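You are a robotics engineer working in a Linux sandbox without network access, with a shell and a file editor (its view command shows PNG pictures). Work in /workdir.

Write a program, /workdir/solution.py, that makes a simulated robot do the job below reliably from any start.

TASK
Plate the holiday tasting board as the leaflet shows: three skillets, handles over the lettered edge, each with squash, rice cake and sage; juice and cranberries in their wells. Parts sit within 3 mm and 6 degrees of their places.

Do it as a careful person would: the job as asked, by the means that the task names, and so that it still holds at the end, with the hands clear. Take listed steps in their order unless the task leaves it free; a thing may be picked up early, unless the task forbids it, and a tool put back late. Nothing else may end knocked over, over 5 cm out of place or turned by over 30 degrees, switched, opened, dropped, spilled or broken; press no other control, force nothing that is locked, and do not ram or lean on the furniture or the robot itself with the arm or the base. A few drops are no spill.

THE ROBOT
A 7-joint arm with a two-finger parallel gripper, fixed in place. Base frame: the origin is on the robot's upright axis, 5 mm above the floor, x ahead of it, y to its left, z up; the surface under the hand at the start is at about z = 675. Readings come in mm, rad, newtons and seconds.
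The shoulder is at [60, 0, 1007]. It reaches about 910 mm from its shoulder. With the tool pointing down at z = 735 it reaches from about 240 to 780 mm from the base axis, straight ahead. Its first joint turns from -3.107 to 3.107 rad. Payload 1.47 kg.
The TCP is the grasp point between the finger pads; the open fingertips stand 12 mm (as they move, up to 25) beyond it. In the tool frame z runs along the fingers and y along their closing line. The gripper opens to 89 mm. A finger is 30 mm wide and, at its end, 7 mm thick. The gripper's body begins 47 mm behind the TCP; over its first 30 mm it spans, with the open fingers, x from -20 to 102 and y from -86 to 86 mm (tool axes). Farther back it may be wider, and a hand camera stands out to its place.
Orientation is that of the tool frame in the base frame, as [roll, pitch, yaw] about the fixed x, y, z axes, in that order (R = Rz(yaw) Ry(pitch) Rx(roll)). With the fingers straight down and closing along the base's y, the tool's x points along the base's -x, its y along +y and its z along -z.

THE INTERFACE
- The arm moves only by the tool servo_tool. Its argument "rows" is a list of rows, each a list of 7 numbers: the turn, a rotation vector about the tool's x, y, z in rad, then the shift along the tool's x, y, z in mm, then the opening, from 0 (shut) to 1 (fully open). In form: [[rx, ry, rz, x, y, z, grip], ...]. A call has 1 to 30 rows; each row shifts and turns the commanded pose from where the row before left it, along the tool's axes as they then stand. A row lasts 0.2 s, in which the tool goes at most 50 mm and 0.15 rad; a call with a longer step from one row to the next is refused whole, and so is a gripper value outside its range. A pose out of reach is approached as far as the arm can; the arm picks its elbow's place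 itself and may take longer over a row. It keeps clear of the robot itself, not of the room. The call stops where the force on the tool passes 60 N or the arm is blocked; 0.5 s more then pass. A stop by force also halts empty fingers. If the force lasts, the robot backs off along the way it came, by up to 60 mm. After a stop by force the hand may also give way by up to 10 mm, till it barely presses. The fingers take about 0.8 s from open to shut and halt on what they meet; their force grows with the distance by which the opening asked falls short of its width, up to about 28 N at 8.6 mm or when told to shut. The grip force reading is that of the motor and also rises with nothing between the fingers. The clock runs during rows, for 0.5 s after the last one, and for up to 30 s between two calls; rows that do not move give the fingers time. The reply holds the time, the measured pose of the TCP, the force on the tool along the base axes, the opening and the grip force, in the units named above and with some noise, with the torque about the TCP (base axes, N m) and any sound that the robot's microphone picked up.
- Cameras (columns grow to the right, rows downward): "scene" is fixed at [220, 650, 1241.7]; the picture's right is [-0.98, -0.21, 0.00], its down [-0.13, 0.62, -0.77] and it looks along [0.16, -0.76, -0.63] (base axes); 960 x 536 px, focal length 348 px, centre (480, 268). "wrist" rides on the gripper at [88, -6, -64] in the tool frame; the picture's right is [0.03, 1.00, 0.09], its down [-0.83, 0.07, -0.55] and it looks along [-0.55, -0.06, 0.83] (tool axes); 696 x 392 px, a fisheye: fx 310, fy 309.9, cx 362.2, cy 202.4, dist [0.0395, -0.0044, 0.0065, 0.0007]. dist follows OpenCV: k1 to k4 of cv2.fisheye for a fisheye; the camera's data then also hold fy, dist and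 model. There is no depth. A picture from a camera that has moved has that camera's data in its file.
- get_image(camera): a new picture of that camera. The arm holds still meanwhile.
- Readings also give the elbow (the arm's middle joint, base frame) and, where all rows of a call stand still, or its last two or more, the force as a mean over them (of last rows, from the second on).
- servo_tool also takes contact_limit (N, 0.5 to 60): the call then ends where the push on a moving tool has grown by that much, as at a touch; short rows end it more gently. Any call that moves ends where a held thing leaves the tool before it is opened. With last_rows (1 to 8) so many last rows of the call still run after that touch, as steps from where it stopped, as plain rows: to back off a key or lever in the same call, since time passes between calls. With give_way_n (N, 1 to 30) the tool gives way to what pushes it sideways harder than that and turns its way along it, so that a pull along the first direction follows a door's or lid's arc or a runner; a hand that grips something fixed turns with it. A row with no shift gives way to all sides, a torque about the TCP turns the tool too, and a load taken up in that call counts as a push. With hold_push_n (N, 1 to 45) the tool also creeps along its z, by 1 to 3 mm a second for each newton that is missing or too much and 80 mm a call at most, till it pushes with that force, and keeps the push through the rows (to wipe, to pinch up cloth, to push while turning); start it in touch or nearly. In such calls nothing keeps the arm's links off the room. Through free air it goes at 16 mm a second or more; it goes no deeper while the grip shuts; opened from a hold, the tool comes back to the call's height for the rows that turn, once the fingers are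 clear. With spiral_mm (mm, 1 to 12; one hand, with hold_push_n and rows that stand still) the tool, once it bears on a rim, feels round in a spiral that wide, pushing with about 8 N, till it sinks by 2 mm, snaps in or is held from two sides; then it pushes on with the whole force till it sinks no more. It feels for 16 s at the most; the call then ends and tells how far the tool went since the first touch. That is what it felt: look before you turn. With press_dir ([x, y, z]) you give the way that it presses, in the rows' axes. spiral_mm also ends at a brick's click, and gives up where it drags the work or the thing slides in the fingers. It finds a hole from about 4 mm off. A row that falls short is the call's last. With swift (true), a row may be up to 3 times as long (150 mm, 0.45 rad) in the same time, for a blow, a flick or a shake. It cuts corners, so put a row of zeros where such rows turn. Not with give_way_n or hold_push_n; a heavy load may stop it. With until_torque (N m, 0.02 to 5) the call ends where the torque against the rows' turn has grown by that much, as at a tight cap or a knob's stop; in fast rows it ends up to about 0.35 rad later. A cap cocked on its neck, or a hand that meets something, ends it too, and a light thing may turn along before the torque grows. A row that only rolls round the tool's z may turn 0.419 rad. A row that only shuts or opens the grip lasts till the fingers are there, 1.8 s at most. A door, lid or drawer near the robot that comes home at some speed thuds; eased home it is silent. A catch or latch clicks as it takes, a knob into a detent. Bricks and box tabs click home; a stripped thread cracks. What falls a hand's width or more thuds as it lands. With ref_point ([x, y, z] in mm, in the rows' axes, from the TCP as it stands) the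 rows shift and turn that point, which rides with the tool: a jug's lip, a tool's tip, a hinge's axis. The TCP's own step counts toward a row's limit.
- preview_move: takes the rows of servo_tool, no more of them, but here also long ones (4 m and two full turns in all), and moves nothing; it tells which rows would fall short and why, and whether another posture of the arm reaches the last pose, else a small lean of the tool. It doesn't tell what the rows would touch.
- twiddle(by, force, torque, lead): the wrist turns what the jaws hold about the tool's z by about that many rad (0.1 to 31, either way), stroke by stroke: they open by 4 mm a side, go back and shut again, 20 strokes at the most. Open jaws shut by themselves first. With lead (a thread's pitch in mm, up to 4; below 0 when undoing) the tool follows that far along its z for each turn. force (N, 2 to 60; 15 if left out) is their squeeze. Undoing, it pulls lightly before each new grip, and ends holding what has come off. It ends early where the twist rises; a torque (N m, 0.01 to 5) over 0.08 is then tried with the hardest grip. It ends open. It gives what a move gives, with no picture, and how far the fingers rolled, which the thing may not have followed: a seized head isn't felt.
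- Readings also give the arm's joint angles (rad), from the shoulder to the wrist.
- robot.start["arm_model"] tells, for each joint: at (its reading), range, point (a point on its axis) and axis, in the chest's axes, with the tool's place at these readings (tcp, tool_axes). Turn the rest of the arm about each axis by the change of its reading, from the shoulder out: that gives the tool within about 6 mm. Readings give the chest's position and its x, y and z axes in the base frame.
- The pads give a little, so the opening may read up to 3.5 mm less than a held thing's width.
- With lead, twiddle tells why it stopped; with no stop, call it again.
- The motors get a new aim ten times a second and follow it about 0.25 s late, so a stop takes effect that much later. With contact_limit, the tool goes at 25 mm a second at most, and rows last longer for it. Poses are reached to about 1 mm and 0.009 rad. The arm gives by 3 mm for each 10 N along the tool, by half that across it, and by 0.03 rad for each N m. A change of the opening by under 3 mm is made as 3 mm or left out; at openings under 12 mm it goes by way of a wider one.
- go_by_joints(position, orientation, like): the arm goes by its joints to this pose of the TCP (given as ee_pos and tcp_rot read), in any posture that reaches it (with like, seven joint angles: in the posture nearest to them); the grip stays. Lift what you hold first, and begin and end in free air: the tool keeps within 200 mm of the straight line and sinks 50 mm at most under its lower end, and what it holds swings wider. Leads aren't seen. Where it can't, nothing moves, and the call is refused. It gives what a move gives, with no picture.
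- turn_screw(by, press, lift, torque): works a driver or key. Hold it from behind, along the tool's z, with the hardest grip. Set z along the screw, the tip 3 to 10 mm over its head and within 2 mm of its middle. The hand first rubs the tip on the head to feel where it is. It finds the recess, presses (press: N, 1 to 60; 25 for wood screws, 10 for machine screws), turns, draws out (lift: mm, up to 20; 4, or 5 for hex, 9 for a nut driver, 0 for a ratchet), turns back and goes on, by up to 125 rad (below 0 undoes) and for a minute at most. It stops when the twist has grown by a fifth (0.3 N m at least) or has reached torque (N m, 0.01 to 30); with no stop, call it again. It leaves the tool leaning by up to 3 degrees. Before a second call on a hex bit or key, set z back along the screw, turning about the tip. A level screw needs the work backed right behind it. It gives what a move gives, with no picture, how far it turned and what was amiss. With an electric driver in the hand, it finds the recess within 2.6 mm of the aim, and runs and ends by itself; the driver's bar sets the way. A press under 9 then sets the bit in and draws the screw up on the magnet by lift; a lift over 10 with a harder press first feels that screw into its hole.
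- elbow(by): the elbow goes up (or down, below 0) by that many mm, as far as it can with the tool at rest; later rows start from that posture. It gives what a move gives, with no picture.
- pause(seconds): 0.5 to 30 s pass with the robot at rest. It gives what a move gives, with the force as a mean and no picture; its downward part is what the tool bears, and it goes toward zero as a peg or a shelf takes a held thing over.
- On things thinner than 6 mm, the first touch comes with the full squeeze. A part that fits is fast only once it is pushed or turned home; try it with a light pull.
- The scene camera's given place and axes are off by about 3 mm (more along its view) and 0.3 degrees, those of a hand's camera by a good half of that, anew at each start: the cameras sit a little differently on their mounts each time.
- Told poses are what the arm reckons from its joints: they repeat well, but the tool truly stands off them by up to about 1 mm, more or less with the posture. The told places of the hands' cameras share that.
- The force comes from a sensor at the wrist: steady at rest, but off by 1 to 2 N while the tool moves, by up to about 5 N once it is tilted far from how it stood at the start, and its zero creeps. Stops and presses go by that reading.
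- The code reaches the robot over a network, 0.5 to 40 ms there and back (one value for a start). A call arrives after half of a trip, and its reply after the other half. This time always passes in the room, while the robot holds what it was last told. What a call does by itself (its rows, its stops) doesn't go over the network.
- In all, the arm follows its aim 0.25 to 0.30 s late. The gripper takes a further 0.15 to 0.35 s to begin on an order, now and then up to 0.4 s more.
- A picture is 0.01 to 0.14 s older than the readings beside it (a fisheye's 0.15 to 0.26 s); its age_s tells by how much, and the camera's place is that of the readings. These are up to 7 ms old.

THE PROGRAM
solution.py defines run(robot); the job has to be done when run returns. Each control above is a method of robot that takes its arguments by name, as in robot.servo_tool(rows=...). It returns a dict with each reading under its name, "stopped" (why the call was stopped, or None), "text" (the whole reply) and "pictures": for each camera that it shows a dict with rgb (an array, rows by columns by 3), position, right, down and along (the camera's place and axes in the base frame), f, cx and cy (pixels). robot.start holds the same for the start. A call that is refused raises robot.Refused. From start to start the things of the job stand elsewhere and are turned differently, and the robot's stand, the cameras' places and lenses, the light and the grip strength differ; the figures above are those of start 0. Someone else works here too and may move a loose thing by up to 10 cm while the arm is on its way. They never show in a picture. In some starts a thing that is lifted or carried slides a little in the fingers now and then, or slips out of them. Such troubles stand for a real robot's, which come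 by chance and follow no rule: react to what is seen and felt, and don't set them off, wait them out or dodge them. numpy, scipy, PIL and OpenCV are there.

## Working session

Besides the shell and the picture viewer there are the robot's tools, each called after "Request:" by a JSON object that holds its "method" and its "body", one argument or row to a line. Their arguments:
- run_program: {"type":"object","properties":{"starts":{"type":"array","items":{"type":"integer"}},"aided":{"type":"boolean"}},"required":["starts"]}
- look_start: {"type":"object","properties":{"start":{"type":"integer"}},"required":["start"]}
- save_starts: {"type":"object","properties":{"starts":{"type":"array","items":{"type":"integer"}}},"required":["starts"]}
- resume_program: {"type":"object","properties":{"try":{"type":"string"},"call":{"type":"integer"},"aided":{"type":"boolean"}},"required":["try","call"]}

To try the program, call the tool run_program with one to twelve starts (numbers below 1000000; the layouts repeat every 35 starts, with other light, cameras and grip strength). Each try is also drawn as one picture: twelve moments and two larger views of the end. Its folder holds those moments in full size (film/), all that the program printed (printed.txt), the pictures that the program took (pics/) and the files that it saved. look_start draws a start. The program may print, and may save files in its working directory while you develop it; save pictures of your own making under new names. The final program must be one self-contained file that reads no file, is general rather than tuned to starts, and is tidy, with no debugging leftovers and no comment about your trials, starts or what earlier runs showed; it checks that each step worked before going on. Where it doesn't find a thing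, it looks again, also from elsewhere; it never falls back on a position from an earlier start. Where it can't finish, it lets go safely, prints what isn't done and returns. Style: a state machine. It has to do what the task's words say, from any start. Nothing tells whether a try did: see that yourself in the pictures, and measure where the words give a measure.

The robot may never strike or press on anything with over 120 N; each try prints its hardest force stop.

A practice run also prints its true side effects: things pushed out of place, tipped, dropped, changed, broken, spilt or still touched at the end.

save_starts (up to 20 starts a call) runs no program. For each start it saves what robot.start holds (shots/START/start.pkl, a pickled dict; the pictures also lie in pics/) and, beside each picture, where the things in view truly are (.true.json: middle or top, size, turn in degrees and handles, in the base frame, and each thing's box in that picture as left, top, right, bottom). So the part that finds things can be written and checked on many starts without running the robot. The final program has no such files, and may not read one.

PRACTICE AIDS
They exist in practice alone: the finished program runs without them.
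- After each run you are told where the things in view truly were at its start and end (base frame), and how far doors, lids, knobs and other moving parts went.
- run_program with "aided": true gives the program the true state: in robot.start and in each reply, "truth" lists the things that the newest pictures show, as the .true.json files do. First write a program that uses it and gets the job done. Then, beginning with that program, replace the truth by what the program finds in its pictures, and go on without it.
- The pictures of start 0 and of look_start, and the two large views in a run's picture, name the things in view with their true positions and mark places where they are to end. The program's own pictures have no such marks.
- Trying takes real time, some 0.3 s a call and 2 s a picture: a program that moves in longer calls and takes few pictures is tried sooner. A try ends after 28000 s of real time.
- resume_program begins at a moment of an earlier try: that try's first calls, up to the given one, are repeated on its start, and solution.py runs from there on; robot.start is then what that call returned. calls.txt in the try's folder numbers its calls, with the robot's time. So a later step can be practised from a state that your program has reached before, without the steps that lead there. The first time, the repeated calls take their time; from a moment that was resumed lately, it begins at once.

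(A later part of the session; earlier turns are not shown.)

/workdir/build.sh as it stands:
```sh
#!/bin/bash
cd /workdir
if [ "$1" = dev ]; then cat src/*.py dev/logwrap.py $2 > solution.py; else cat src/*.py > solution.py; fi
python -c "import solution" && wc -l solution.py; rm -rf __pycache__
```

Request:
{"method": "run_program", "body": {
  "starts": [144,129,126,31,34],
  "aided": true
}}

```text
start 144: the program ran to its end; ended at 731 s after 513 calls; force stops 0; side effects: none; picture: runs/049_start144/film.png
truly, at the start (base frame, mm): tasting board middle [514.0, 73.0, 744.0], turned -81.0 degrees; mini skillet middle [403.0, -259.0, 744.0], turned -140.0 degrees; small juice bottle middle [549.0, -331.0, 775.0], turned 49.0 degrees; squash slice middle [384.0, 339.0, 745.0], turned 152.0 degrees; rice cake middle [378.0, 419.0, 747.0], turned 11.0 degrees; sage tip middle [371.0, 482.0, 746.0], turned -53.0 degrees; mini skillet middle [542.0, -165.0, 744.0], turned -2.0 degrees; small juice bottle middle [506.0, -411.0, 775.0], turned -86.0 degrees; squash slice middle [457.0, 346.0, 745.0], turned 75.0 degrees; rice cake middle [456.0, 423.0, 747.0], turned -6.0 degrees; sage tip middle [455.0, 477.0, 746.0], turned -45.0 degrees; mini skillet middle [665.0, -195.0, 744.0], turned 152.0 degrees; small juice bottle middle [827.0, -190.0, 775.0], turned -93.0 degrees; squash slice middle [537.0, 321.0, 745.0], turned 119.0 degrees; rice cake middle [527.0, 408.0, 747.0], turned 177.0 degrees; sage tip middle [540.0, 472.0, 746.0], turned -37.0 degrees
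truly, at the end (base frame, mm): tasting board middle [514.0, 73.0, 744.0], turned -81.0 degrees; mini skillet middle [449.0, 164.0, 757.0], turned -81.0 degrees; small juice bottle middle [569.0, 82.0, 788.0], turned 58.0 degrees; squash slice middle [471.0, 167.0, 758.0], turned 147.0 degrees; rice cake middle [471.0, 167.0, 775.0], turned 5.0 degrees; sage tip middle [471.0, 167.0, 794.0], turned -81.0 degrees; mini skillet middle [465.0, 65.0, 757.0], turned -81.0 degrees; small juice bottle middle [558.0, 141.0, 788.0], turned -77.0 degrees; squash slice middle [486.0, 68.0, 758.0], turned 70.0 degrees; rice cake middle [486.0, 68.0, 775.0], turned -12.0 degrees; sage tip middle [487.0, 69.0, 794.0], turned -81.0 degrees; mini skillet middle [481.0, -35.0, 757.0], turned -81.0 degrees; small juice bottle middle [549.0, 201.0, 788.0], turned -84.0 degrees; squash slice middle [502.0, -31.0, 758.0], turned 113.0 degrees; rice cake middle [502.0, -31.0, 775.0], turned 172.0 degrees; sage tip middle [502.0, -32.0, 794.0], turned -81.0 degrees
The board is plated.

start 129: the program ran to its end; ended at 875 s after 640 calls; force stops 0; side effects: none; picture: runs/049_start129/film.png
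truly, at the start (base frame, mm): tasting board middle [426.0, -76.0, 842.0], turned 168.0 degrees; mini skillet middle [296.0, -465.0, 842.0], turned -177.0 degrees; small juice bottle middle [596.0, -537.0, 879.0], turned 12.0 degrees; squash slice middle [431.0, 135.0, 843.0], turned -106.0 degrees; rice cake middle [408.0, 201.0, 845.0], turned 98.0 degrees; sage tip middle [405.0, 294.0, 844.0], turned -46.0 degrees; mini skillet middle [449.0, -346.0, 842.0], turned 14.0 degrees; small juice bottle middle [587.0, -391.0, 879.0], turned -120.0 degrees; squash slice middle [508.0, 133.0, 843.0], turned -155.0 degrees; rice cake middle [488.0, 219.0, 845.0], turned 10.0 degrees; sage tip middle [497.0, 301.0, 844.0], turned -38.0 degrees; mini skillet middle [802.0, -374.0, 842.0], turned 85.0 degrees; small juice bottle middle [587.0, -323.0, 879.0], turned -32.0 degrees; squash slice middle [603.0, 122.0, 843.0], turned 89.0 degrees; rice cake middle [608.0, 232.0, 845.0], turned -140.0 degrees; sage tip middle [589.0, 307.0, 844.0], turned -30.0 degrees
truly, at the end (base frame, mm): tasting board middle [426.0, -76.0, 842.0], turned 168.0 degrees; mini skillet middle [551.0, -44.0, 858.0], turned 168.0 degrees; small juice bottle middle [549.0, -166.0, 895.0], turned 15.0 degrees; squash slice middle [433.0, -44.0, 859.0], turned -118.0 degrees; rice cake middle [545.0, -69.0, 880.0], turned 84.0 degrees; sage tip middle [546.0, -69.0, 902.0], turned -12.0 degrees; mini skillet middle [439.0, -20.0, 858.0], turned 168.0 degrees; small juice bottle middle [480.0, -153.0, 895.0], turned -116.0 degrees; squash slice middle [545.0, -69.0, 859.0], turned -149.0 degrees; rice cake middle [434.0, -44.0, 880.0], turned -2.0 degrees; sage tip middle [433.0, -45.0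, 902.0], turned -12.0 degrees; mini skillet middle [327.0, 4.0, 858.0], turned 168.0 degrees; small juice bottle middle [414.0, -137.0, 895.0], turned -30.0 degrees; squash slice middle [321.0, -21.0, 859.0], turned 92.0 degrees; rice cake middle [321.0, -20.0, 880.0], turned -152.0 degrees; sage tip middle [323.0, -21.0, 902.0], turned -12.0 degrees
GRASP: the rice cake did not get there: stopped in row 1: the held thing left the tool; the commanded pose is now the measured one
The board is plated.

start 126: the program ran to its end; ended at 760 s after 547 calls; force stops 0; side effects: none; picture: runs/049_start126/film.png
truly, at the start (base frame, mm): tasting board middle [480.0, -103.0, 706.0], turned -114.0 degrees; mini skillet middle [321.0, 8.0, 706.0], turned -169.0 degrees; small juice bottle middle [380.0, -590.0, 737.0], turned -58.0 degrees; squash slice middle [476.0, 188.0, 707.0], turned -21.0 degrees; rice cake middle [479.0, 249.0, 709.0], turned -166.0 degrees; sage tip middle [496.0, 311.0, 708.0], turned -55.0 degrees; mini skillet middle [377.0, -376.0, 706.0], turned -2.0 degrees; small juice bottle middle [272.0, -339.0, 737.0], turned -135.0 degrees; squash slice middle [570.0, 183.0, 707.0], turned 53.0 degrees; rice cake middle [553.0, 255.0, 709.0], turned -61.0 degrees; sage tip middle [577.0, 305.0, 708.0], turned -47.0 degrees; mini skillet middle [551.0, -450.0, 706.0], turned 49.0 degrees; small juice bottle middle [576.0, -592.0, 737.0], turned 127.0 degrees; squash slice middle [655.0, 147.0, 707.0], turned -158.0 degrees; rice cake middle [634.0, 233.0, 709.0], turned 76.0 degrees; sage tip middle [658.0, 299.0, 708.0], turned -39.0 degrees
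truly, at the end (base frame, mm): tasting board middle [481.0, -103.0, 706.0], turned -114.0 degrees; mini skillet middle [435.0, -82.0, 720.0], turned -115.0 degrees; small juice bottle middle [558.0, -69.0, 751.0], turned -52.0 degrees; squash slice middle [455.0, -91.0, 721.0], turned -15.0 degrees; rice cake middle [499.0, 3.0, 738.0], turned -175.0 degrees; sage tip middle [498.0, 2.0, 758.0], turned -114.0 degrees; mini skillet middle [478.0, 12.0, 720.0], turned -115.0 degrees; small juice bottle middle [532.0, -125.0, 751.0], turned -130.0 degrees; squash slice middle [498.0, 2.0, 721.0], turned 44.0 degrees; rice cake middle [456.0, -92.0, 738.0], turned -70.0 degrees; sage tip middle [455.0, -91.0, 758.0], turned -114.0 degrees; mini skillet middle [392.0, -176.0, 720.0], turned -114.0 degrees; small juice bottle middle [584.0, -12.0, 751.0], turned 132.0 degrees; squash slice middle [412.0, -185.0, 721.0], turned -168.0 degrees; rice cake middle [412.0, -186.0, 738.0], turned 67.0 degrees; sage tip middle [412.0, -185.0, 758.0], turned -114.0 degrees
GRASP: the rice cake did not get there: stopped in row 1: the held thing left the tool; the commanded pose is now the measured one
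The board is plated.

start 31: the program ran to its end; ended at 726 s after 526 calls; force stops 0; side effects: none; picture: runs/049_start31/film.png
truly, at the start (base frame, mm): tasting board middle [570.0, -70.0, 699.0], turned 99.0 degrees; mini skillet middle [447.0, -342.0, 699.0], turned 2.0 degrees; small juice bottle middle [520.0, -541.0, 731.0], turned -40.0 degrees; squash slice middle [468.0, 194.0, 700.0], turned 42.0 degrees; rice cake middle [488.0, 264.0, 702.0], turned -90.0 degrees; sage tip middle [500.0, 343.0, 701.0], turned -60.0 degrees; mini skillet middle [552.0, -343.0, 699.0], turned 5.0 degrees; small juice bottle middle [421.0, -429.0, 731.0], turned -159.0 degrees; squash slice middle [560.0, 189.0, 700.0], turned 10.0 degrees; rice cake middle [542.0, 248.0, 702.0], turned 30.0 degrees; sage tip middle [577.0, 329.0, 701.0], turned -52.0 degrees; mini skillet middle [769.0, -350.0, 699.0], turned 107.0 degrees; small juice bottle middle [581.0, -475.0, 731.0], turned 6.0 degrees; squash slice middle [642.0, 153.0, 700.0], turned -152.0 degrees; rice cake middle [638.0, 227.0, 702.0], turned -108.0 degrees; sage tip middle [654.0, 315.0, 701.0], turned -44.0 degrees
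truly, at the end (base frame, mm): tasting board middle [570.0, -70.0, 699.0], turned 99.0 degrees; mini skillet middle [618.0, -63.0, 713.0], turned 99.0 degrees; small juice bottle middle [536.0, -194.0, 745.0], turned -30.0 degrees; squash slice middle [582.0, 29.0, 714.0], turned 35.0 degrees; rice cake middle [611.0, -162.0, 732.0], turned -96.0 degrees; sage tip middle [612.0, -163.0, 751.0], turned -81.0 degrees; mini skillet middle [633.0, -159.0, 713.0], turned 99.0 degrees; small juice bottle middle [518.0, -79.0, 745.0], turned -150.0 degrees; squash slice middle [612.0, -162.0, 714.0], turned 19.0 degrees; rice cake middle [598.0, -66.0, 732.0], turned 24.0 degrees; sage tip middle [597.0, -66.0, 751.0], turned -81.0 degrees; mini skillet middle [602.0, 34.0, 713.0], turned 100.0 degrees; small juice bottle middle [527.0, -137.0, 745.0], turned 15.0 degrees; squash slice middle [598.0, -65.0, 714.0], turned -158.0 degrees; rice cake middle [581.0, 29.0, 732.0], turned -114.0 degrees; sage tip middle [582.0, 30.0, 751.0], turned -81.0 degrees
GRASP: the squash is not under the fingers
The board is plated.

start 34: the program ran to its end; ended at 727 s after 516 calls; force stops 0; side effects: none; picture: runs/049_start34/film.png
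truly, at the start (base frame, mm): tasting board middle [496.0, 160.0, 682.0], turned -75.0 degrees; mini skillet middle [379.0, -118.0, 682.0], turned 5.0 degrees; small juice bottle middle [518.0, -251.0, 712.0], turned -121.0 degrees; squash slice middle [269.0, 391.0, 683.0], turned 36.0 degrees; rice cake middle [249.0, 456.0, 685.0], turned -110.0 degrees; sage tip middle [254.0, 511.0, 684.0], turned -40.0 degrees; mini skillet middle [498.0, -123.0, 682.0], turned 13.0 degrees; small juice bottle middle [593.0, -209.0, 712.0], turned -157.0 degrees; squash slice middle [373.0, 387.0, 683.0], turned 58.0 degrees; rice cake middle [339.0, 468.0, 685.0], turned 96.0 degrees; sage tip middle [338.0, 526.0, 684.0], turned -32.0 degrees; mini skillet middle [632.0, -106.0, 682.0], turned 23.0 degrees; small juice bottle middle [751.0, -46.0, 712.0], turned 101.0 degrees; squash slice middle [442.0, 428.0, 683.0], turned -88.0 degrees; rice cake middle [421.0, 482.0, 685.0], turned 161.0 degrees; sage tip middle [421.0, 542.0, 684.0], turned -24.0 degrees
truly, at the end (base frame, mm): tasting board middle [496.0, 160.0, 682.0], turned -75.0 degrees; mini skillet middle [419.0, 249.0, 695.0], turned -75.0 degrees; small juice bottle middle [551.0, 175.0, 725.0], turned -121.0 degrees; squash slice middle [440.0, 255.0, 696.0], turned 36.0 degrees; rice cake middle [441.0, 254.0, 713.0], turned -110.0 degrees; sage tip middle [441.0, 253.0, 731.0], turned -75.0 degrees; mini skillet middle [447.0, 147.0, 695.0], turned -75.0 degrees; small juice bottle middle [534.0, 235.0, 725.0], turned -157.0 degrees; squash slice middle [468.0, 153.0, 696.0], turned 58.0 degrees; rice cake middle [469.0, 153.0, 713.0], turned 97.0 degrees; sage tip middle [468.0, 153.0, 731.0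], turned -74.0 degrees; mini skillet middle [473.0, 47.0, 695.0], turned -74.0 degrees; small juice bottle middle [517.0, 296.0, 725.0], turned 101.0 degrees; squash slice middle [495.0, 53.0, 696.0], turned -58.0 degrees; rice cake middle [495.0, 53.0, 713.0], turned 161.0 degrees; sage tip middle [494.0, 52.0, 731.0], turned -75.0 degrees
GRASP: the rice cake did not get there: stopped in row 1: the held thing left the tool; the commanded pose is now the measured one
The board is plated.
```

```bash
cd /workdir/dev; python3 rep.py 048 | cut -c1-230; python3 t43.py 048 | head -5; echo before; python3 t43.py 044_start129 044_start126 | head -5; cd ..; ./build.sh
```

```text
0 placements in 0 runs; per-axis rms (truth rounding adds 0.41)
before
22 placements in 2 runs; per-axis rms (truth rounding adds 0.41)
squash 6 meas 0.97 true 1.27 diff 0.50 slope 1.22 tool mean m [ 1.12 -0.23] t [1.58 0.03] sd t [0.78 0.33] accepted max [1.33 1.78 2.49 2.63]
rice 8 meas 0.70 true 0.85 diff 0.54 slope 0.94 tool mean m [0.2  0.01] t [0.37 0.29] sd t [0.76 0.82] accepted max [1.16 1.44 1.49 1.85]
sage 8 meas 0.81 true 1.08 diff 0.83 slope 0.87 tool mean m [0.49 0.23] t [1.27 0.26] sd t [0.65 0.49] accepted max [1.76 1.78 1.85 1.93]
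base 1 0.825 0.834 0.855 0.889 | now 1.061
1987 solution.py
numpy/_core/fromnumeric.py:3860: RuntimeWarning: Mean of empty slice.
  return _methods._mean(a, axis=axis, dtype=dtype,
numpy/_core/_methods.py:144: RuntimeWarning: invalid value encountered in scalar divide
  ret = ret.dtype.type(ret / rcount)
/workdir/dev/t43.py:26: RuntimeWarning: invalid value encountered in scalar divide
  print(k,len(R),'meas %.2f true %.2f diff %.2f slope %.2f'%(rms(m),rms(t),rms(t-m),(m*t).sum()/(m*m).sum()),'tool mean m',tf(m).mean(0),'t',tf(t).mean(0),'sd t',tf(t).std(0),'accepted max',np.sort(norm(t[[r['ok'] for r in R]]))[-4:])
/workdir/dev/t43.py:26: RuntimeWarning: Mean of empty slice.
  print(k,len(R),'meas %.2f true %.2f diff %.2f slope %.2f'%(rms(m),rms(t),rms(t-m),(m*t).sum()/(m*m).sum()),'tool mean m',tf(m).mean(0),'t',tf(t).mean(0),'sd t',tf(t).std(0),'accepted max',np.sort(norm(t[[r['ok'] for r in R]]))[-4:])
numpy/_core/_methods.py:222: RuntimeWarning: Degrees of freedom <= 0 for slice
  ret = _var(a, axis=axis, dtype=dtype, out=out, ddof=ddof,
numpy/_core/_methods.py:180: RuntimeWarning: invalid value encountered in divide
  arrmean = um.true_divide(arrmean, div, out=arrmean,
numpy/_core/_methods.py:214: RuntimeWarning: invalid value encountered in scalar divide
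  ret = ret.dtype.type(ret / rcount)
Traceback (most recent call last):
  File "/workdir/dev/t43.py", line 26, in <module>
    print(k,len(R),'meas %.2f true %.2f diff %.2f slope %.2f'%(rms(m),rms(t),rms(t-m),(m*t).sum()/(m*m).sum()),'tool mean m',tf(m).mean(0),'t',tf(t).mean(0),'sd t',tf(t).std(0),'accepted max',np.sort(norm(t[[r['ok'] for r in R]]))[-4:])
                                                                                                                                                                                                ~~~~~~~^^^^^^^^^^^^^^^^^^^^^^^^^^^^^^^
numpy.exceptions.AxisError: axis -1 is out of bounds for array of dimension 0
```

```bash
cd /workdir/dev; python3 rep.py 049 | cut -c1-200; python3 t43.py 049 2>&1 | head -5; cd ..; cp -r src /tmp/src_049; cat src/*.py | cmp - solution.py && echo final-build
```

```text
049_start126 board [-0.1  0.1] | skil 0.4 0.2 0.8 | squa 0.9/0.7 0.4/0.3 0.9/0.2 | rice 1.4/1.4 1.1/1.4 0.9/1.0 | sage 0.9/1.4 0.4/1.4 0.9/1.0 | juic 1.2 0.6 1.2
   maxN {'squash': 2.7, 'rice': 15.9, 'sage': 4.3, 'cranberry': 2.1} redo ['R:sage 2.37'] lowers 17 grasps 17 boardFalse 0 felt ['-0.10', '-0.20', '-0.10'] sag 0.96 cpu 43.43
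049_start129 board [ 1.9 -1.7] | skil 2.1 1.9 1.6 | squa 0.7/1.4 1.3/0.9 0.2/1.4 | rice 0.7/0.0 1.9/1.0 1.1/1.0 | sage 1.6/1.0 0.5/1.4 2.2/2.2 | juic 1.2 1.4 1.8
   maxN {'squash': 2.5, 'rice': 15.5, 'sage': 9.5, 'cranberry': 1.7} redo ['R:squash 2.14', 'R:sage 2.18'] lowers 25 grasps 18 boardFalse 0 felt ['-0.42', '-0.32', '-0.32'] sag 3.63 cpu 42.44
049_start144 board [-0.  -0.5] | skil 0.6 0.6 1.3 | squa 0.8/0.9 1.0/0.4 1.0/0.7 | rice 0.8/0.0 1.0/0.0 1.0/0.0 | sage 0.8/0.0 0.5/1.4 1.7/1.0 | juic 0.9 0.6 0.2
   maxN {'squash': 2.0, 'rice': 1.6, 'sage': 3.0, 'cranberry': 1.7} redo [] lowers 16 grasps 16 boardFalse 0 felt ['0.60', '0.30', '0.30'] sag 0.61 cpu 37.50
049_start31 board [-0.1  0.3] | skil 1.6 1.3 0.6 | squa 1.0/0.6 2.0/1.3 0.9/1.5 | rice 0.3/1.0 1.7/1.0 1.0/1.0 | sage 1.6/1.4 0.7/1.0 0.5/1.4 | juic 1.0 1.5 1.0
   maxN {'squash': 3.1, 'rice': 1.8, 'sage': 4.8, 'cranberry': 1.9} redo [] lowers 16 grasps 17 boardFalse 0 felt ['0.19', '0.19', '0.29'] sag 0.58 cpu 42.91
049_start34 board [ 1.8 -0.1] | skil 2.1 0.2 1.6 | squa 2.5/0.5 0.7/0.5 1.0/0.7 | rice 1.2/1.4 0.7/1.0 1.0/0.0 | sage 0.3/1.0 0.7/1.0 1.7/1.4 | juic 0.3 0.4 1.2
   maxN {'squash': 3.3, 'rice': 12.1, 'sage': 4.8, 'cranberry': 1.5} redo [] lowers 16 grasps 16 boardFalse 0 felt ['0.91', '0.81', '1.21'] sag 1.36 cpu 41.05
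48 placements in 5 runs; per-axis rms (truth rounding adds 0.41)
squash 16 meas 0.69 true 0.86 diff 0.60 slope 0.90 tool mean m [ 0.39 -0.04] t [ 0.26 -0.02] sd t [0.84 0.85] accepted max [1.19 1.31 1.94 2.53]
rice 15 meas 0.67 true 0.80 diff 0.55 slope 0.89 tool mean m [ 0.33 -0.1 ] t [0.24 0.11] sd t [0.81 0.76] accepted max [1.4  1.54 1.71 1.91]
sage 17 meas 0.58 true 0.80 diff 0.53 slope 1.04 tool mean m [ 0.12 -0.11] t [ 0.32 -0.33] sd t [0.83 0.62] accepted max [1.36 1.54 1.69 2.27]
base 1 0.810 0.796 0.787 0.786 | now 0.823
final-build
```

```bash
cd /workdir; for d in runs/049_start{126,129,34}; do grep -A3 "^GRASP.*rice" $d/log.txt | grep "grip" | tr -s ' \n' ' '; echo; done; cat runs/042_start119/printed.txt | cut -c1-200 | head -8; grep -n "RICE" src/d_plan.py
```

```text
 grip 38.38 34.30 15.90 grip 38.38 47.60 0.90 grip 38.38 38.40 0.90 
 grip 42.68 43.20 0.70 grip 42.68 40.80 15.50 grip 42.68 43.20 1.90 
 grip 38.54 38.80 0.90 grip 38.54 37.60 12.10 grip 38.54 38.00 1.40 
32.8 12.3 None [[39.0, 39.0, 18.0], [39.0, 39.0, 18.0], [39.0, 39.0, 18.0]]
34.4/0.6 34.0/1.0 34.0/1.0 34.0/1.3 34.0/1.5
103:    width, pitches = (39.5, (0.7, 0.8, 0.9)) if kind.standing is RICE else (31.5, (0.35, 0.45, 0.55))
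134:    if kind is RICE:
```

Request:
{"method": "run_program", "body": {
  "starts": [165,166,168,171,174,179,199,214,223,242]
}}

```text
start 165: the program ran to its end; ended at 780 s after 554 calls; force stops 0; side effects: none; picture: runs/050_start165/film.png
truly, at the start (base frame, mm): tasting board middle [498.0, -67.0, 722.0], turned -90.0 degrees; mini skillet middle [334.0, -359.0, 722.0], turned -3.0 degrees; small juice bottle middle [398.0, -476.0, 755.0], turned 98.0 degrees; squash slice middle [381.0, 188.0, 723.0], turned -10.0 degrees; rice cake middle [369.0, 279.0, 725.0], turned -106.0 degrees; sage tip middle [375.0, 332.0, 724.0], turned -47.0 degrees; mini skillet middle [453.0, -327.0, 722.0], turned -11.0 degrees; small juice bottle middle [361.0, -552.0, 755.0], turned -141.0 degrees; squash slice middle [451.0, 172.0, 723.0], turned -66.0 degrees; rice cake middle [471.0, 243.0, 725.0], turned -153.0 degrees; sage tip middle [467.0, 337.0, 724.0], turned -39.0 degrees; mini skillet middle [571.0, -372.0, 722.0], turned -6.0 degrees; small juice bottle middle [425.0, -581.0, 755.0], turned -87.0 degrees; squash slice middle [543.0, 188.0, 723.0], turned -71.0 degrees; rice cake middle [545.0, 284.0, 725.0], turned -107.0 degrees; sage tip middle [560.0, 343.0, 724.0], turned -31.0 degrees
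truly, at the end (base frame, mm): tasting board middle [498.0, -67.0, 722.0], turned -90.0 degrees; mini skillet middle [448.0, -172.0, 736.0], turned -89.0 degrees; small juice bottle middle [556.0, -67.0, 769.0], turned 99.0 degrees; squash slice middle [469.0, 38.0, 737.0], turned -9.0 degrees; rice cake middle [469.0, 38.0, 756.0], turned -105.0 degrees; sage tip middle [469.0, 38.0, 776.0], turned -89.0 degrees; mini skillet middle [447.0, -67.0, 736.0], turned -89.0 degrees; small juice bottle middle [555.0, -3.0, 769.0], turned -142.0 degrees; squash slice middle [470.0, -66.0, 737.0], turned -67.0 degrees; rice cake middle [469.0, -67.0, 756.0], turned -153.0 degrees; sage tip middle [469.0, -66.0, 776.0], turned -90.0 degrees; mini skillet middle [446.0, 38.0, 736.0], turned -90.0 degrees; small juice bottle middle [556.0, 59.0, 769.0], turned -86.0 degrees; squash slice middle [471.0, -172.0, 737.0], turned -72.0 degrees; rice cake middle [470.0, -172.0, 756.0], turned -107.0 degrees; sage tip middle [470.0, -172.0, 776.0], turned -90.0 degrees
GRASP: the skillet does not stay level when held by its handle
GRASP: the rice cake has slipped out of the fingers
SEARCH: looking for the rice cake
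The board is plated.

start 166: the program ran to its end; ended at 766 s after 528 calls; force stops 0; side effects: none; picture: runs/050_start166/film.png
truly, at the start (base frame, mm): tasting board middle [444.0, 229.0, 817.0], turned -38.0 degrees; mini skillet middle [397.0, 6.0, 817.0], turned 31.0 degrees; small juice bottle middle [578.0, -137.0, 852.0], turned 151.0 degrees; squash slice middle [112.0, 360.0, 818.0], turned 67.0 degrees; rice cake middle [70.0, 453.0, 820.0], turned -180.0 degrees; sage tip middle [13.0, 498.0, 819.0], turned -6.0 degrees; mini skillet middle [605.0, -4.0, 817.0], turned 76.0 degrees; small juice bottle middle [485.0, -77.0, 852.0], turned -133.0 degrees; squash slice middle [209.0, 449.0, 818.0], turned 64.0 degrees; rice cake middle [126.0, 495.0, 820.0], turned -69.0 degrees; sage tip middle [79.0, 562.0, 819.0], turned 2.0 degrees; mini skillet middle [815.0, 293.0, 817.0], turned 150.0 degrees; small juice bottle middle [691.0, -83.0, 852.0], turned -63.0 degrees; squash slice middle [258.0, 520.0, 818.0], turned 156.0 degrees; rice cake middle [209.0, 558.0, 820.0], turned -44.0 degrees; sage tip middle [144.0, 627.0, 819.0], turned 10.0 degrees
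truly, at the end (base frame, mm): tasting board middle [444.0, 229.0, 817.0], turned -38.0 degrees; mini skillet middle [327.0, 254.0, 832.0], turned -38.0 degrees; small juice bottle middle [430.0, 316.0, 868.0], turned 158.0 degrees; squash slice middle [341.0, 273.0, 833.0], turned 59.0 degrees; rice cake middle [341.0, 271.0, 853.0], turned 172.0 degrees; sage tip middle [343.0, 272.0, 875.0], turned -38.0 degrees; mini skillet middle [411.0, 188.0, 832.0], turned -38.0 degrees; small juice bottle middle [481.0, 276.0, 868.0], turned -125.0 degrees; squash slice middle [511.0, 139.0, 833.0], turned 72.0 degrees; rice cake middle [426.0, 206.0, 853.0], turned -77.0 degrees; sage tip middle [427.0, 206.0, 875.0], turned -38.0 degrees; mini skillet middle [497.0, 121.0, 832.0], turned -38.0 degrees; small juice bottle middle [379.0, 356.0, 868.0], turned -57.0 degrees; squash slice middle [425.0, 206.0, 833.0], turned 118.0 degrees; rice cake middle [512.0, 140.0, 853.0], turned -52.0 degrees; sage tip middle [510.0, 138.0, 875.0], turned -38.0 degrees
GRASP: the squash is not under the fingers
The board is plated.

start 168: the program ran to its end; ended at 814 s after 563 calls; force stops 0; side effects: none; picture: runs/050_start168/film.png
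truly, at the start (base frame, mm): tasting board middle [495.0, -53.0, 763.0], turned -81.0 degrees; mini skillet middle [281.0, -213.0, 763.0], turned 167.0 degrees; small juice bottle middle [538.0, -313.0, 799.0], turned 88.0 degrees; squash slice middle [448.0, 300.0, 763.0], turned 165.0 degrees; rice cake middle [440.0, 382.0, 766.0], turned 77.0 degrees; sage tip middle [481.0, 441.0, 765.0], turned -65.0 degrees; mini skillet middle [596.0, -528.0, 763.0], turned -28.0 degrees; small juice bottle middle [231.0, -452.0, 799.0], turned -34.0 degrees; squash slice middle [520.0, 268.0, 763.0], turned 3.0 degrees; rice cake middle [556.0, 331.0, 766.0], turned 84.0 degrees; sage tip middle [573.0, 417.0, 765.0], turned -57.0 degrees; mini skillet middle [406.0, -521.0, 763.0], turned -158.0 degrees; small juice bottle middle [309.0, -368.0, 799.0], turned -18.0 degrees; squash slice middle [606.0, 234.0, 763.0], turned -118.0 degrees; rice cake middle [628.0, 314.0, 766.0], turned -171.0 degrees; sage tip middle [665.0, 392.0, 765.0], turned -49.0 degrees
truly, at the end (base frame, mm): tasting board middle [495.0, -53.0, 763.0], turned -81.0 degrees; mini skillet middle [440.0, -62.0, 778.0], turned -80.0 degrees; small juice bottle middle [534.0, 92.0, 815.0], turned 98.0 degrees; squash slice middle [446.0, 55.0, 780.0], turned 160.0 degrees; rice cake middle [445.0, 54.0, 800.0], turned 71.0 degrees; sage tip middle [445.0, 53.0, 822.0], turned -81.0 degrees; mini skillet middle [458.0, -175.0, 778.0], turned -81.0 degrees; small juice bottle middle [547.0, 25.0, 815.0], turned -24.0 degrees; squash slice middle [464.0, -57.0, 780.0], turned -3.0 degrees; rice cake middle [464.0, -59.0, 800.0], turned 78.0 degrees; sage tip middle [465.0, -58.0, 822.0], turned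 -80.0 degrees; mini skillet middle [421.0, 51.0, 778.0], turned -80.0 degrees; small juice bottle middle [557.0, -43.0, 815.0], turned -9.0 degrees; squash slice middle [483.0, -171.0, 780.0], turned -123.0 degrees; rice cake middle [482.0, -172.0, 800.0], turned -177.0 degrees; sage tip middle [483.0, -172.0, 822.0], turned -81.0 degrees
GRASP: the rice cake did not get there: stopped in row 1: the held thing left the tool; the commanded pose is now the measured one
CARRY: the board is not where it was
The board is plated.

start 171: the program ran to its end; ended at 726 s after 503 calls; force stops 0; side effects: none; picture: runs/050_start171/film.png
truly, at the start (base frame, mm): tasting board middle [570.0, -70.0, 699.0], turned 99.0 degrees; mini skillet middle [447.0, -342.0, 699.0], turned 2.0 degrees; small juice bottle middle [520.0, -541.0, 731.0], turned -40.0 degrees; squash slice middle [468.0, 194.0, 700.0], turned 42.0 degrees; rice cake middle [488.0, 264.0, 702.0], turned -90.0 degrees; sage tip middle [500.0, 343.0, 701.0], turned -60.0 degrees; mini skillet middle [552.0, -343.0, 699.0], turned 5.0 degrees; small juice bottle middle [421.0, -429.0, 731.0], turned -159.0 degrees; squash slice middle [560.0, 189.0, 700.0], turned 10.0 degrees; rice cake middle [542.0, 248.0, 702.0], turned 30.0 degrees; sage tip middle [577.0, 329.0, 701.0], turned -52.0 degrees; mini skillet middle [769.0, -350.0, 699.0], turned 107.0 degrees; small juice bottle middle [581.0, -475.0, 731.0], turned 6.0 degrees; squash slice middle [642.0, 153.0, 700.0], turned -152.0 degrees; rice cake middle [638.0, 227.0, 702.0], turned -108.0 degrees; sage tip middle [654.0, 315.0, 701.0], turned -44.0 degrees
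truly, at the end (base frame, mm): tasting board middle [570.0, -70.0, 699.0], turned 99.0 degrees; mini skillet middle [631.0, -158.0, 713.0], turned 98.0 degrees; small juice bottle middle [535.0, -194.0, 745.0], turned -31.0 degrees; squash slice middle [610.0, -161.0, 714.0], turned 36.0 degrees; rice cake middle [611.0, -162.0, 732.0], turned -96.0 degrees; sage tip middle [612.0, -162.0, 751.0], turned -81.0 degrees; mini skillet middle [602.0, 32.0, 713.0], turned 98.0 degrees; small juice bottle middle [518.0, -78.0, 745.0], turned -150.0 degrees; squash slice middle [597.0, -67.0, 714.0], turned 19.0 degrees; rice cake middle [597.0, -66.0, 732.0], turned 24.0 degrees; sage tip middle [597.0, -67.0, 751.0], turned -81.0 degrees; mini skillet middle [617.0, -63.0, 713.0], turned 100.0 degrees; small juice bottle middle [527.0, -137.0, 745.0], turned 14.0 degrees; squash slice middle [582.0, 29.0, 714.0], turned -158.0 degrees; rice cake middle [582.0, 29.0, 732.0], turned -113.0 degrees; sage tip middle [583.0, 28.0, 751.0], turned -81.0 degrees
GRASP: the skillet does not stay level when held by its handle
The board is plated.

start 174: the program ran to its end; ended at 781 s after 555 calls; force stops 0; side effects: none; picture: runs/050_start174/film.png
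truly, at the start (base frame, mm): tasting board middle [496.0, 160.0, 682.0], turned -75.0 degrees; mini skillet middle [379.0, -118.0, 682.0], turned 5.0 degrees; small juice bottle middle [518.0, -251.0, 712.0], turned -121.0 degrees; squash slice middle [269.0, 391.0, 683.0], turned 36.0 degrees; rice cake middle [249.0, 456.0, 685.0], turned -110.0 degrees; sage tip middle [254.0, 511.0, 684.0], turned -40.0 degrees; mini skillet middle [498.0, -123.0, 682.0], turned 13.0 degrees; small juice bottle middle [593.0, -209.0, 712.0], turned -157.0 degrees; squash slice middle [373.0, 387.0, 683.0], turned 58.0 degrees; rice cake middle [339.0, 468.0, 685.0], turned 96.0 degrees; sage tip middle [338.0, 526.0, 684.0], turned -32.0 degrees; mini skillet middle [632.0, -106.0, 682.0], turned 23.0 degrees; small juice bottle middle [751.0, -46.0, 712.0], turned 101.0 degrees; squash slice middle [442.0, 428.0, 683.0], turned -88.0 degrees; rice cake middle [421.0, 482.0, 685.0], turned 161.0 degrees; sage tip middle [421.0, 542.0, 684.0], turned -24.0 degrees
truly, at the end (base frame, mm): tasting board middle [496.0, 160.0, 682.0], turned -75.0 degrees; mini skillet middle [418.0, 248.0, 695.0], turned -75.0 degrees; small juice bottle middle [550.0, 175.0, 725.0], turned -120.0 degrees; squash slice middle [440.0, 253.0, 696.0], turned 37.0 degrees; rice cake middle [440.0, 253.0, 713.0], turned -109.0 degrees; sage tip middle [441.0, 253.0, 731.0], turned -74.0 degrees; mini skillet middle [446.0, 147.0, 695.0], turned -75.0 degrees; small juice bottle middle [534.0, 236.0, 725.0], turned -157.0 degrees; squash slice middle [468.0, 153.0, 696.0], turned 58.0 degrees; rice cake middle [468.0, 153.0, 713.0], turned 97.0 degrees; sage tip middle [468.0, 152.0, 731.0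], turned -75.0 degrees; mini skillet middle [473.0, 47.0, 695.0], turned -75.0 degrees; small juice bottle middle [518.0, 296.0, 725.0], turned 102.0 degrees; squash slice middle [494.0, 53.0, 696.0], turned -118.0 degrees; rice cake middle [495.0, 52.0, 713.0], turned 162.0 degrees; sage tip middle [494.0, 52.0, 731.0], turned -75.0 degrees
GRASP: the rice cake did not get there: stopped in row 1: the held thing left the tool; the commanded pose is now the measured one
The board is plated.

start 179: the program ran to its end; ended at 816 s after 608 calls; force stops 0; side effects: none; picture: runs/050_start179/film.png
truly, at the start (base frame, mm): tasting board middle [514.0, 73.0, 744.0], turned -81.0 degrees; mini skillet middle [403.0, -259.0, 744.0], turned -140.0 degrees; small juice bottle middle [549.0, -331.0, 775.0], turned 49.0 degrees; squash slice middle [384.0, 339.0, 745.0], turned 152.0 degrees; rice cake middle [378.0, 419.0, 747.0], turned 11.0 degrees; sage tip middle [371.0, 482.0, 746.0], turned -53.0 degrees; mini skillet middle [542.0, -165.0, 744.0], turned -2.0 degrees; small juice bottle middle [506.0, -411.0, 775.0], turned -86.0 degrees; squash slice middle [457.0, 346.0, 745.0], turned 75.0 degrees; rice cake middle [456.0, 423.0, 747.0], turned -6.0 degrees; sage tip middle [455.0, 477.0, 746.0], turned -45.0 degrees; mini skillet middle [665.0, -195.0, 744.0], turned 152.0 degrees; small juice bottle middle [827.0, -190.0, 775.0], turned -93.0 degrees; squash slice middle [537.0, 321.0, 745.0], turned 119.0 degrees; rice cake middle [527.0, 408.0, 747.0], turned 177.0 degrees; sage tip middle [540.0, 472.0, 746.0], turned -37.0 degrees
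truly, at the end (base frame, mm): tasting board middle [514.0, 73.0, 744.0], turned -81.0 degrees; mini skillet middle [450.0, 165.0, 757.0], turned -81.0 degrees; small juice bottle middle [568.0, 81.0, 788.0], turned 57.0 degrees; squash slice middle [471.0, 168.0, 758.0], turned 146.0 degrees; rice cake middle [471.0, 168.0, 775.0], turned 6.0 degrees; sage tip middle [470.0, 168.0, 794.0], turned -81.0 degrees; mini skillet middle [465.0, 66.0, 757.0], turned -81.0 degrees; small juice bottle middle [550.0, 201.0, 788.0], turned -74.0 degrees; squash slice middle [502.0, -30.0, 758.0], turned 69.0 degrees; rice cake middle [486.0, 68.0, 775.0], turned -7.0 degrees; sage tip middle [486.0, 69.0, 794.0], turned -81.0 degrees; mini skillet middle [481.0, -34.0, 757.0], turned -81.0 degrees; small juice bottle middle [558.0, 141.0, 788.0], turned -84.0 degrees; squash slice middle [487.0, 69.0, 758.0], turned 113.0 degrees; rice cake middle [502.0, -31.0, 775.0], turned 172.0 degrees; sage tip middle [503.0, -31.0, 794.0], turned -81.0 degrees
GRASP: the squash is not under the fingers
CARRY: the rice cake did not get there: stopped in row 8: the held thing left the tool; the commanded pose is now the measured one
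CARRY: the rice cake did not get there: stopped in row 1: the held thing left the tool; the commanded pose is now the measured one
GRASP: the cranberry pot has slipped out of the fingers
SEARCH: looking for the cranberry pot
CARRY: the juice bottle has slipped out of the fingers
SEARCH: looking for the juice bottle
The board is plated.

start 199: the program ran to its end; ended at 732 s after 518 calls; force stops 0; side effects: none; picture: runs/050_start199/film.png
truly, at the start (base frame, mm): tasting board middle [426.0, -76.0, 842.0], turned 168.0 degrees; mini skillet middle [296.0, -465.0, 842.0], turned -177.0 degrees; small juice bottle middle [596.0, -537.0, 879.0], turned 12.0 degrees; squash slice middle [431.0, 135.0, 843.0], turned -106.0 degrees; rice cake middle [408.0, 201.0, 845.0], turned 98.0 degrees; sage tip middle [405.0, 294.0, 844.0], turned -46.0 degrees; mini skillet middle [449.0, -346.0, 842.0], turned 14.0 degrees; small juice bottle middle [587.0, -391.0, 879.0], turned -120.0 degrees; squash slice middle [508.0, 133.0, 843.0], turned -155.0 degrees; rice cake middle [488.0, 219.0, 845.0], turned 10.0 degrees; sage tip middle [497.0, 301.0, 844.0], turned -38.0 degrees; mini skillet middle [802.0, -374.0, 842.0], turned 85.0 degrees; small juice bottle middle [587.0, -323.0, 879.0], turned -32.0 degrees; squash slice middle [603.0, 123.0, 843.0], turned 89.0 degrees; rice cake middle [608.0, 232.0, 845.0], turned -140.0 degrees; sage tip middle [589.0, 307.0, 844.0], turned -30.0 degrees
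truly, at the end (base frame, mm): tasting board middle [426.0, -76.0, 842.0], turned 168.0 degrees; mini skillet middle [551.0, -45.0, 858.0], turned 168.0 degrees; small juice bottle middle [547.0, -167.0, 895.0], turned 16.0 degrees; squash slice middle [545.0, -71.0, 859.0], turned -73.0 degrees; rice cake middle [546.0, -71.0, 880.0], turned 84.0 degrees; sage tip middle [546.0, -70.0, 902.0], turned -12.0 degrees; mini skillet middle [327.0, 3.0, 858.0], turned 167.0 degrees; small juice bottle middle [481.0, -152.0, 895.0], turned -118.0 degrees; squash slice middle [434.0, -44.0, 859.0], turned -153.0 degrees; rice cake middle [433.0, -45.0, 880.0], turned -3.0 degrees; sage tip middle [435.0, -45.0, 902.0], turned -12.0 degrees; mini skillet middle [439.0, -20.0, 858.0], turned 167.0 degrees; small juice bottle middle [414.0, -137.0, 895.0], turned -30.0 degrees; squash slice middle [322.0, -20.0, 859.0], turned 92.0 degrees; rice cake middle [322.0, -21.0, 880.0], turned -153.0 degrees; sage tip middle [322.0, -20.0, 902.0], turned -12.0 degrees
GRASP: the skillet does not stay level when held by its handle
GRASP: the rice cake did not get there: stopped in row 1: the held thing left the tool; the commanded pose is now the measured one
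The board is plated.

start 214: the program ran to its end; ended at 708 s after 503 calls; force stops 0; side effects: none; picture: runs/050_start214/film.png
truly, at the start (base frame, mm): tasting board middle [514.0, 73.0, 744.0], turned -81.0 degrees; mini skillet middle [403.0, -259.0, 744.0], turned -140.0 degrees; small juice bottle middle [549.0, -331.0, 775.0], turned 49.0 degrees; squash slice middle [384.0, 339.0, 745.0], turned 152.0 degrees; rice cake middle [378.0, 419.0, 747.0], turned 11.0 degrees; sage tip middle [371.0, 482.0, 746.0], turned -53.0 degrees; mini skillet middle [542.0, -165.0, 744.0], turned -2.0 degrees; small juice bottle middle [506.0, -411.0, 775.0], turned -86.0 degrees; squash slice middle [457.0, 346.0, 745.0], turned 75.0 degrees; rice cake middle [456.0, 423.0, 747.0], turned -6.0 degrees; sage tip middle [455.0, 477.0, 746.0], turned -45.0 degrees; mini skillet middle [665.0, -195.0, 744.0], turned 152.0 degrees; small juice bottle middle [827.0, -190.0, 775.0], turned -93.0 degrees; squash slice middle [537.0, 321.0, 745.0], turned 119.0 degrees; rice cake middle [527.0, 408.0, 747.0], turned 177.0 degrees; sage tip middle [540.0, 472.0, 746.0], turned -37.0 degrees
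truly, at the end (base frame, mm): tasting board middle [514.0, 73.0, 744.0], turned -81.0 degrees; mini skillet middle [450.0, 165.0, 757.0], turned -81.0 degrees; small juice bottle middle [569.0, 82.0, 788.0], turned 58.0 degrees; squash slice middle [472.0, 168.0, 758.0], turned 146.0 degrees; rice cake middle [471.0, 168.0, 775.0], turned 5.0 degrees; sage tip middle [472.0, 167.0, 794.0], turned -81.0 degrees; mini skillet middle [466.0, 65.0, 757.0], turned -81.0 degrees; small juice bottle middle [559.0, 142.0, 788.0], turned -77.0 degrees; squash slice middle [487.0, 68.0, 758.0], turned 70.0 degrees; rice cake middle [487.0, 68.0, 775.0], turned -11.0 degrees; sage tip middle [488.0, 68.0, 794.0], turned -81.0 degrees; mini skillet middle [482.0, -34.0, 757.0], turned -81.0 degrees; small juice bottle middle [549.0, 201.0, 788.0], turned -84.0 degrees; squash slice middle [504.0, -30.0, 758.0], turned 113.0 degrees; rice cake middle [503.0, -31.0, 775.0], turned 180.0 degrees; sage tip middle [503.0, -31.0, 794.0], turned -81.0 degrees
The board is plated.

start 223: the program ran to its end; ended at 4641 s after 1220 calls; force stops 0; side effects: tb tray was pushed out of place; picture: runs/050_start223/film.png
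truly, at the start (base frame, mm): tasting board middle [439.0, -169.0, 765.0], turned -113.0 degrees; mini skillet middle [282.0, -407.0, 765.0], turned 110.0 degrees; small juice bottle middle [371.0, -728.0, 802.0], turned -15.0 degrees; squash slice middle [509.0, 150.0, 766.0], turned -175.0 degrees; rice cake middle [508.0, 249.0, 769.0], turned 0.0 degrees; sage tip middle [527.0, 313.0, 768.0], turned -62.0 degrees; mini skillet middle [405.0, -449.0, 765.0], turned -12.0 degrees; small juice bottle middle [298.0, -589.0, 802.0], turned 37.0 degrees; squash slice middle [588.0, 144.0, 766.0], turned 147.0 degrees; rice cake middle [581.0, 205.0, 769.0], turned 147.0 degrees; sage tip middle [622.0, 293.0, 768.0], turned -54.0 degrees; mini skillet middle [564.0, -462.0, 765.0], turned -23.0 degrees; small juice bottle middle [502.0, -578.0, 802.0], turned 79.0 degrees; squash slice middle [653.0, 117.0, 766.0], turned 26.0 degrees; rice cake middle [674.0, 187.0, 769.0], turned -48.0 degrees; sage tip middle [717.0, 272.0, 768.0], turned -46.0 degrees
truly, at the end (base frame, mm): tasting board middle [485.0, 51.0, 765.0], turned -105.0 degrees; mini skillet middle [461.0, 178.0, 781.0], turned -105.0 degrees; small juice bottle middle [371.0, -728.0, 802.0], turned -15.0 degrees; squash slice middle [534.0, 285.0, 766.0], turned -177.0 degrees; rice cake middle [537.0, 383.0, 769.0], turned -2.0 degrees; sage tip middle [556.0, 434.0, 768.0], turned -66.0 degrees; mini skillet middle [399.0, -410.0, 765.0], turned -132.0 degrees; small juice bottle middle [298.0, -589.0, 802.0], turned 37.0 degrees; squash slice middle [612.0, 274.0, 766.0], turned 144.0 degrees; rice cake middle [608.0, 336.0, 769.0], turned 145.0 degrees; sage tip middle [651.0, 409.0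, 768.0], turned -56.0 degrees; mini skillet middle [564.0, -462.0, 765.0], turned -23.0 degrees; small juice bottle middle [502.0, -578.0, 802.0], turned 79.0 degrees; squash slice middle [675.0, 244.0, 766.0], turned 23.0 degrees; rice cake middle [700.0, 312.0, 769.0], turned -51.0 degrees; sage tip middle [745.0, 381.0, 768.0], turned -50.0 degrees
CARRY: the board is not where it was
FIND_BOARD: the board is not to be found
FIND_BOARD: the board is not to be found
FIND_BOARD: the board is not to be found
FIND_BOARD: the board is not to be found
FIND_BOARD: the board is not to be found
FIND_BOARD: the board is not to be found
FIND_BOARD: the board is not to be found
FIND_BOARD: the board is not to be found
FIND_BOARD: the board is not to be found
FIND_BOARD: the board is not to be found
FIND_BOARD: the board is not to be found
FIND_BOARD: the board is not to be found
FIND_BOARD: the board is not to be found
FIND_BOARD: the board is not to be found
FIND_BOARD: the board is not to be found
FIND_BOARD: the board is not to be found
FIND_BOARD: the board is not to be found
FIND_BOARD: the board is not to be found
FIND_BOARD: the board is not to be found
FIND_BOARD: the board is not to be found
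FIND_BOARD: the board is not to be found
FIND_BOARD: the board is not to be found
FIND_BOARD: the board is not to be found
FIND_BOARD: the board is not to be found
FIND_BOARD: the board is not to be found
FIND_BOARD: the board is not to be found
FIND_BOARD: the board is not to be found
FIND_BOARD: the board is not to be found
FIND_BOARD: the board is not to be found
FIND_BOARD: the board is not to be found
FIND_BOARD: the board is not to be found
FIND_BOARD: the board is not to be found
FIND_BOARD: the board is not to be found
FIND_BOARD: the board is not to be found
FIND_BOARD: the board is not to be found
FIND_BOARD: the board is not to be found
FIND_BOARD: the board is not to be found
FIND_BOARD: the board is not to be found
FIND_BOARD: the board is not to be found
Not done: skillet 2, skillet 3, squash 1, squash 2, squash 3, rice cake 1, rice cake 2, rice cake 3, sage 1, sage 2, sage 3, cranberry pot 1, juice bottle 1, juice bottle 2, juice bottle 3

start 242: the program ran to its end; ended at 737 s after 496 calls; force stops 0; side effects: none; picture: runs/050_start242/film.png
truly, at the start (base frame, mm): tasting board middle [519.0, -96.0, 741.0], turned 105.0 degrees; mini skillet middle [282.0, -338.0, 741.0], turned -33.0 degrees; small juice bottle middle [328.0, -554.0, 771.0], turned 85.0 degrees; squash slice middle [528.0, 141.0, 742.0], turned 120.0 degrees; rice cake middle [525.0, 222.0, 744.0], turned -153.0 degrees; sage tip middle [527.0, 309.0, 743.0], turned -51.0 degrees; mini skillet middle [398.0, -434.0, 741.0], turned -16.0 degrees; small juice bottle middle [351.0, -210.0, 771.0], turned -91.0 degrees; squash slice middle [593.0, 173.0, 742.0], turned 104.0 degrees; rice cake middle [622.0, 249.0, 744.0], turned -58.0 degrees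; sage tip middle [615.0, 307.0, 743.0], turned -43.0 degrees; mini skillet middle [576.0, -549.0, 741.0], turned -64.0 degrees; small juice bottle middle [272.0, -521.0, 771.0], turned 173.0 degrees; squash slice middle [685.0, 148.0, 742.0], turned 99.0 degrees; rice cake middle [683.0, 236.0, 744.0], turned -9.0 degrees; sage tip middle [702.0, 305.0, 743.0], turned -35.0 degrees
truly, at the end (base frame, mm): tasting board middle [519.0, -96.0, 741.0], turned 105.0 degrees; mini skillet middle [566.0, -83.0, 754.0], turned 105.0 degrees; small juice bottle middle [496.0, -229.0, 784.0], turned 85.0 degrees; squash slice middle [571.0, -187.0, 755.0], turned 120.0 degrees; rice cake middle [572.0, -187.0, 771.0], turned -153.0 degrees; sage tip middle [571.0, -187.0, 790.0], turned -76.0 degrees; mini skillet middle [592.0, -182.0, 754.0], turned 104.0 degrees; small juice bottle middle [466.0, -111.0, 784.0], turned -91.0 degrees; squash slice middle [546.0, -89.0, 755.0], turned 103.0 degrees; rice cake middle [546.0, -88.0, 771.0], turned -58.0 degrees; sage tip middle [546.0, -90.0, 790.0], turned -75.0 degrees; mini skillet middle [540.0, 15.0, 754.0], turned 104.0 degrees; small juice bottle middle [481.0, -169.0, 784.0], turned 173.0 degrees; squash slice middle [520.0, 9.0, 755.0], turned 98.0 degrees; rice cake middle [520.0, 10.0, 771.0], turned -10.0 degrees; sage tip middle [520.0, 10.0, 790.0], turned -76.0 degrees
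GRASP: the skillet does not stay level when held by its handle
The board is plated.
```

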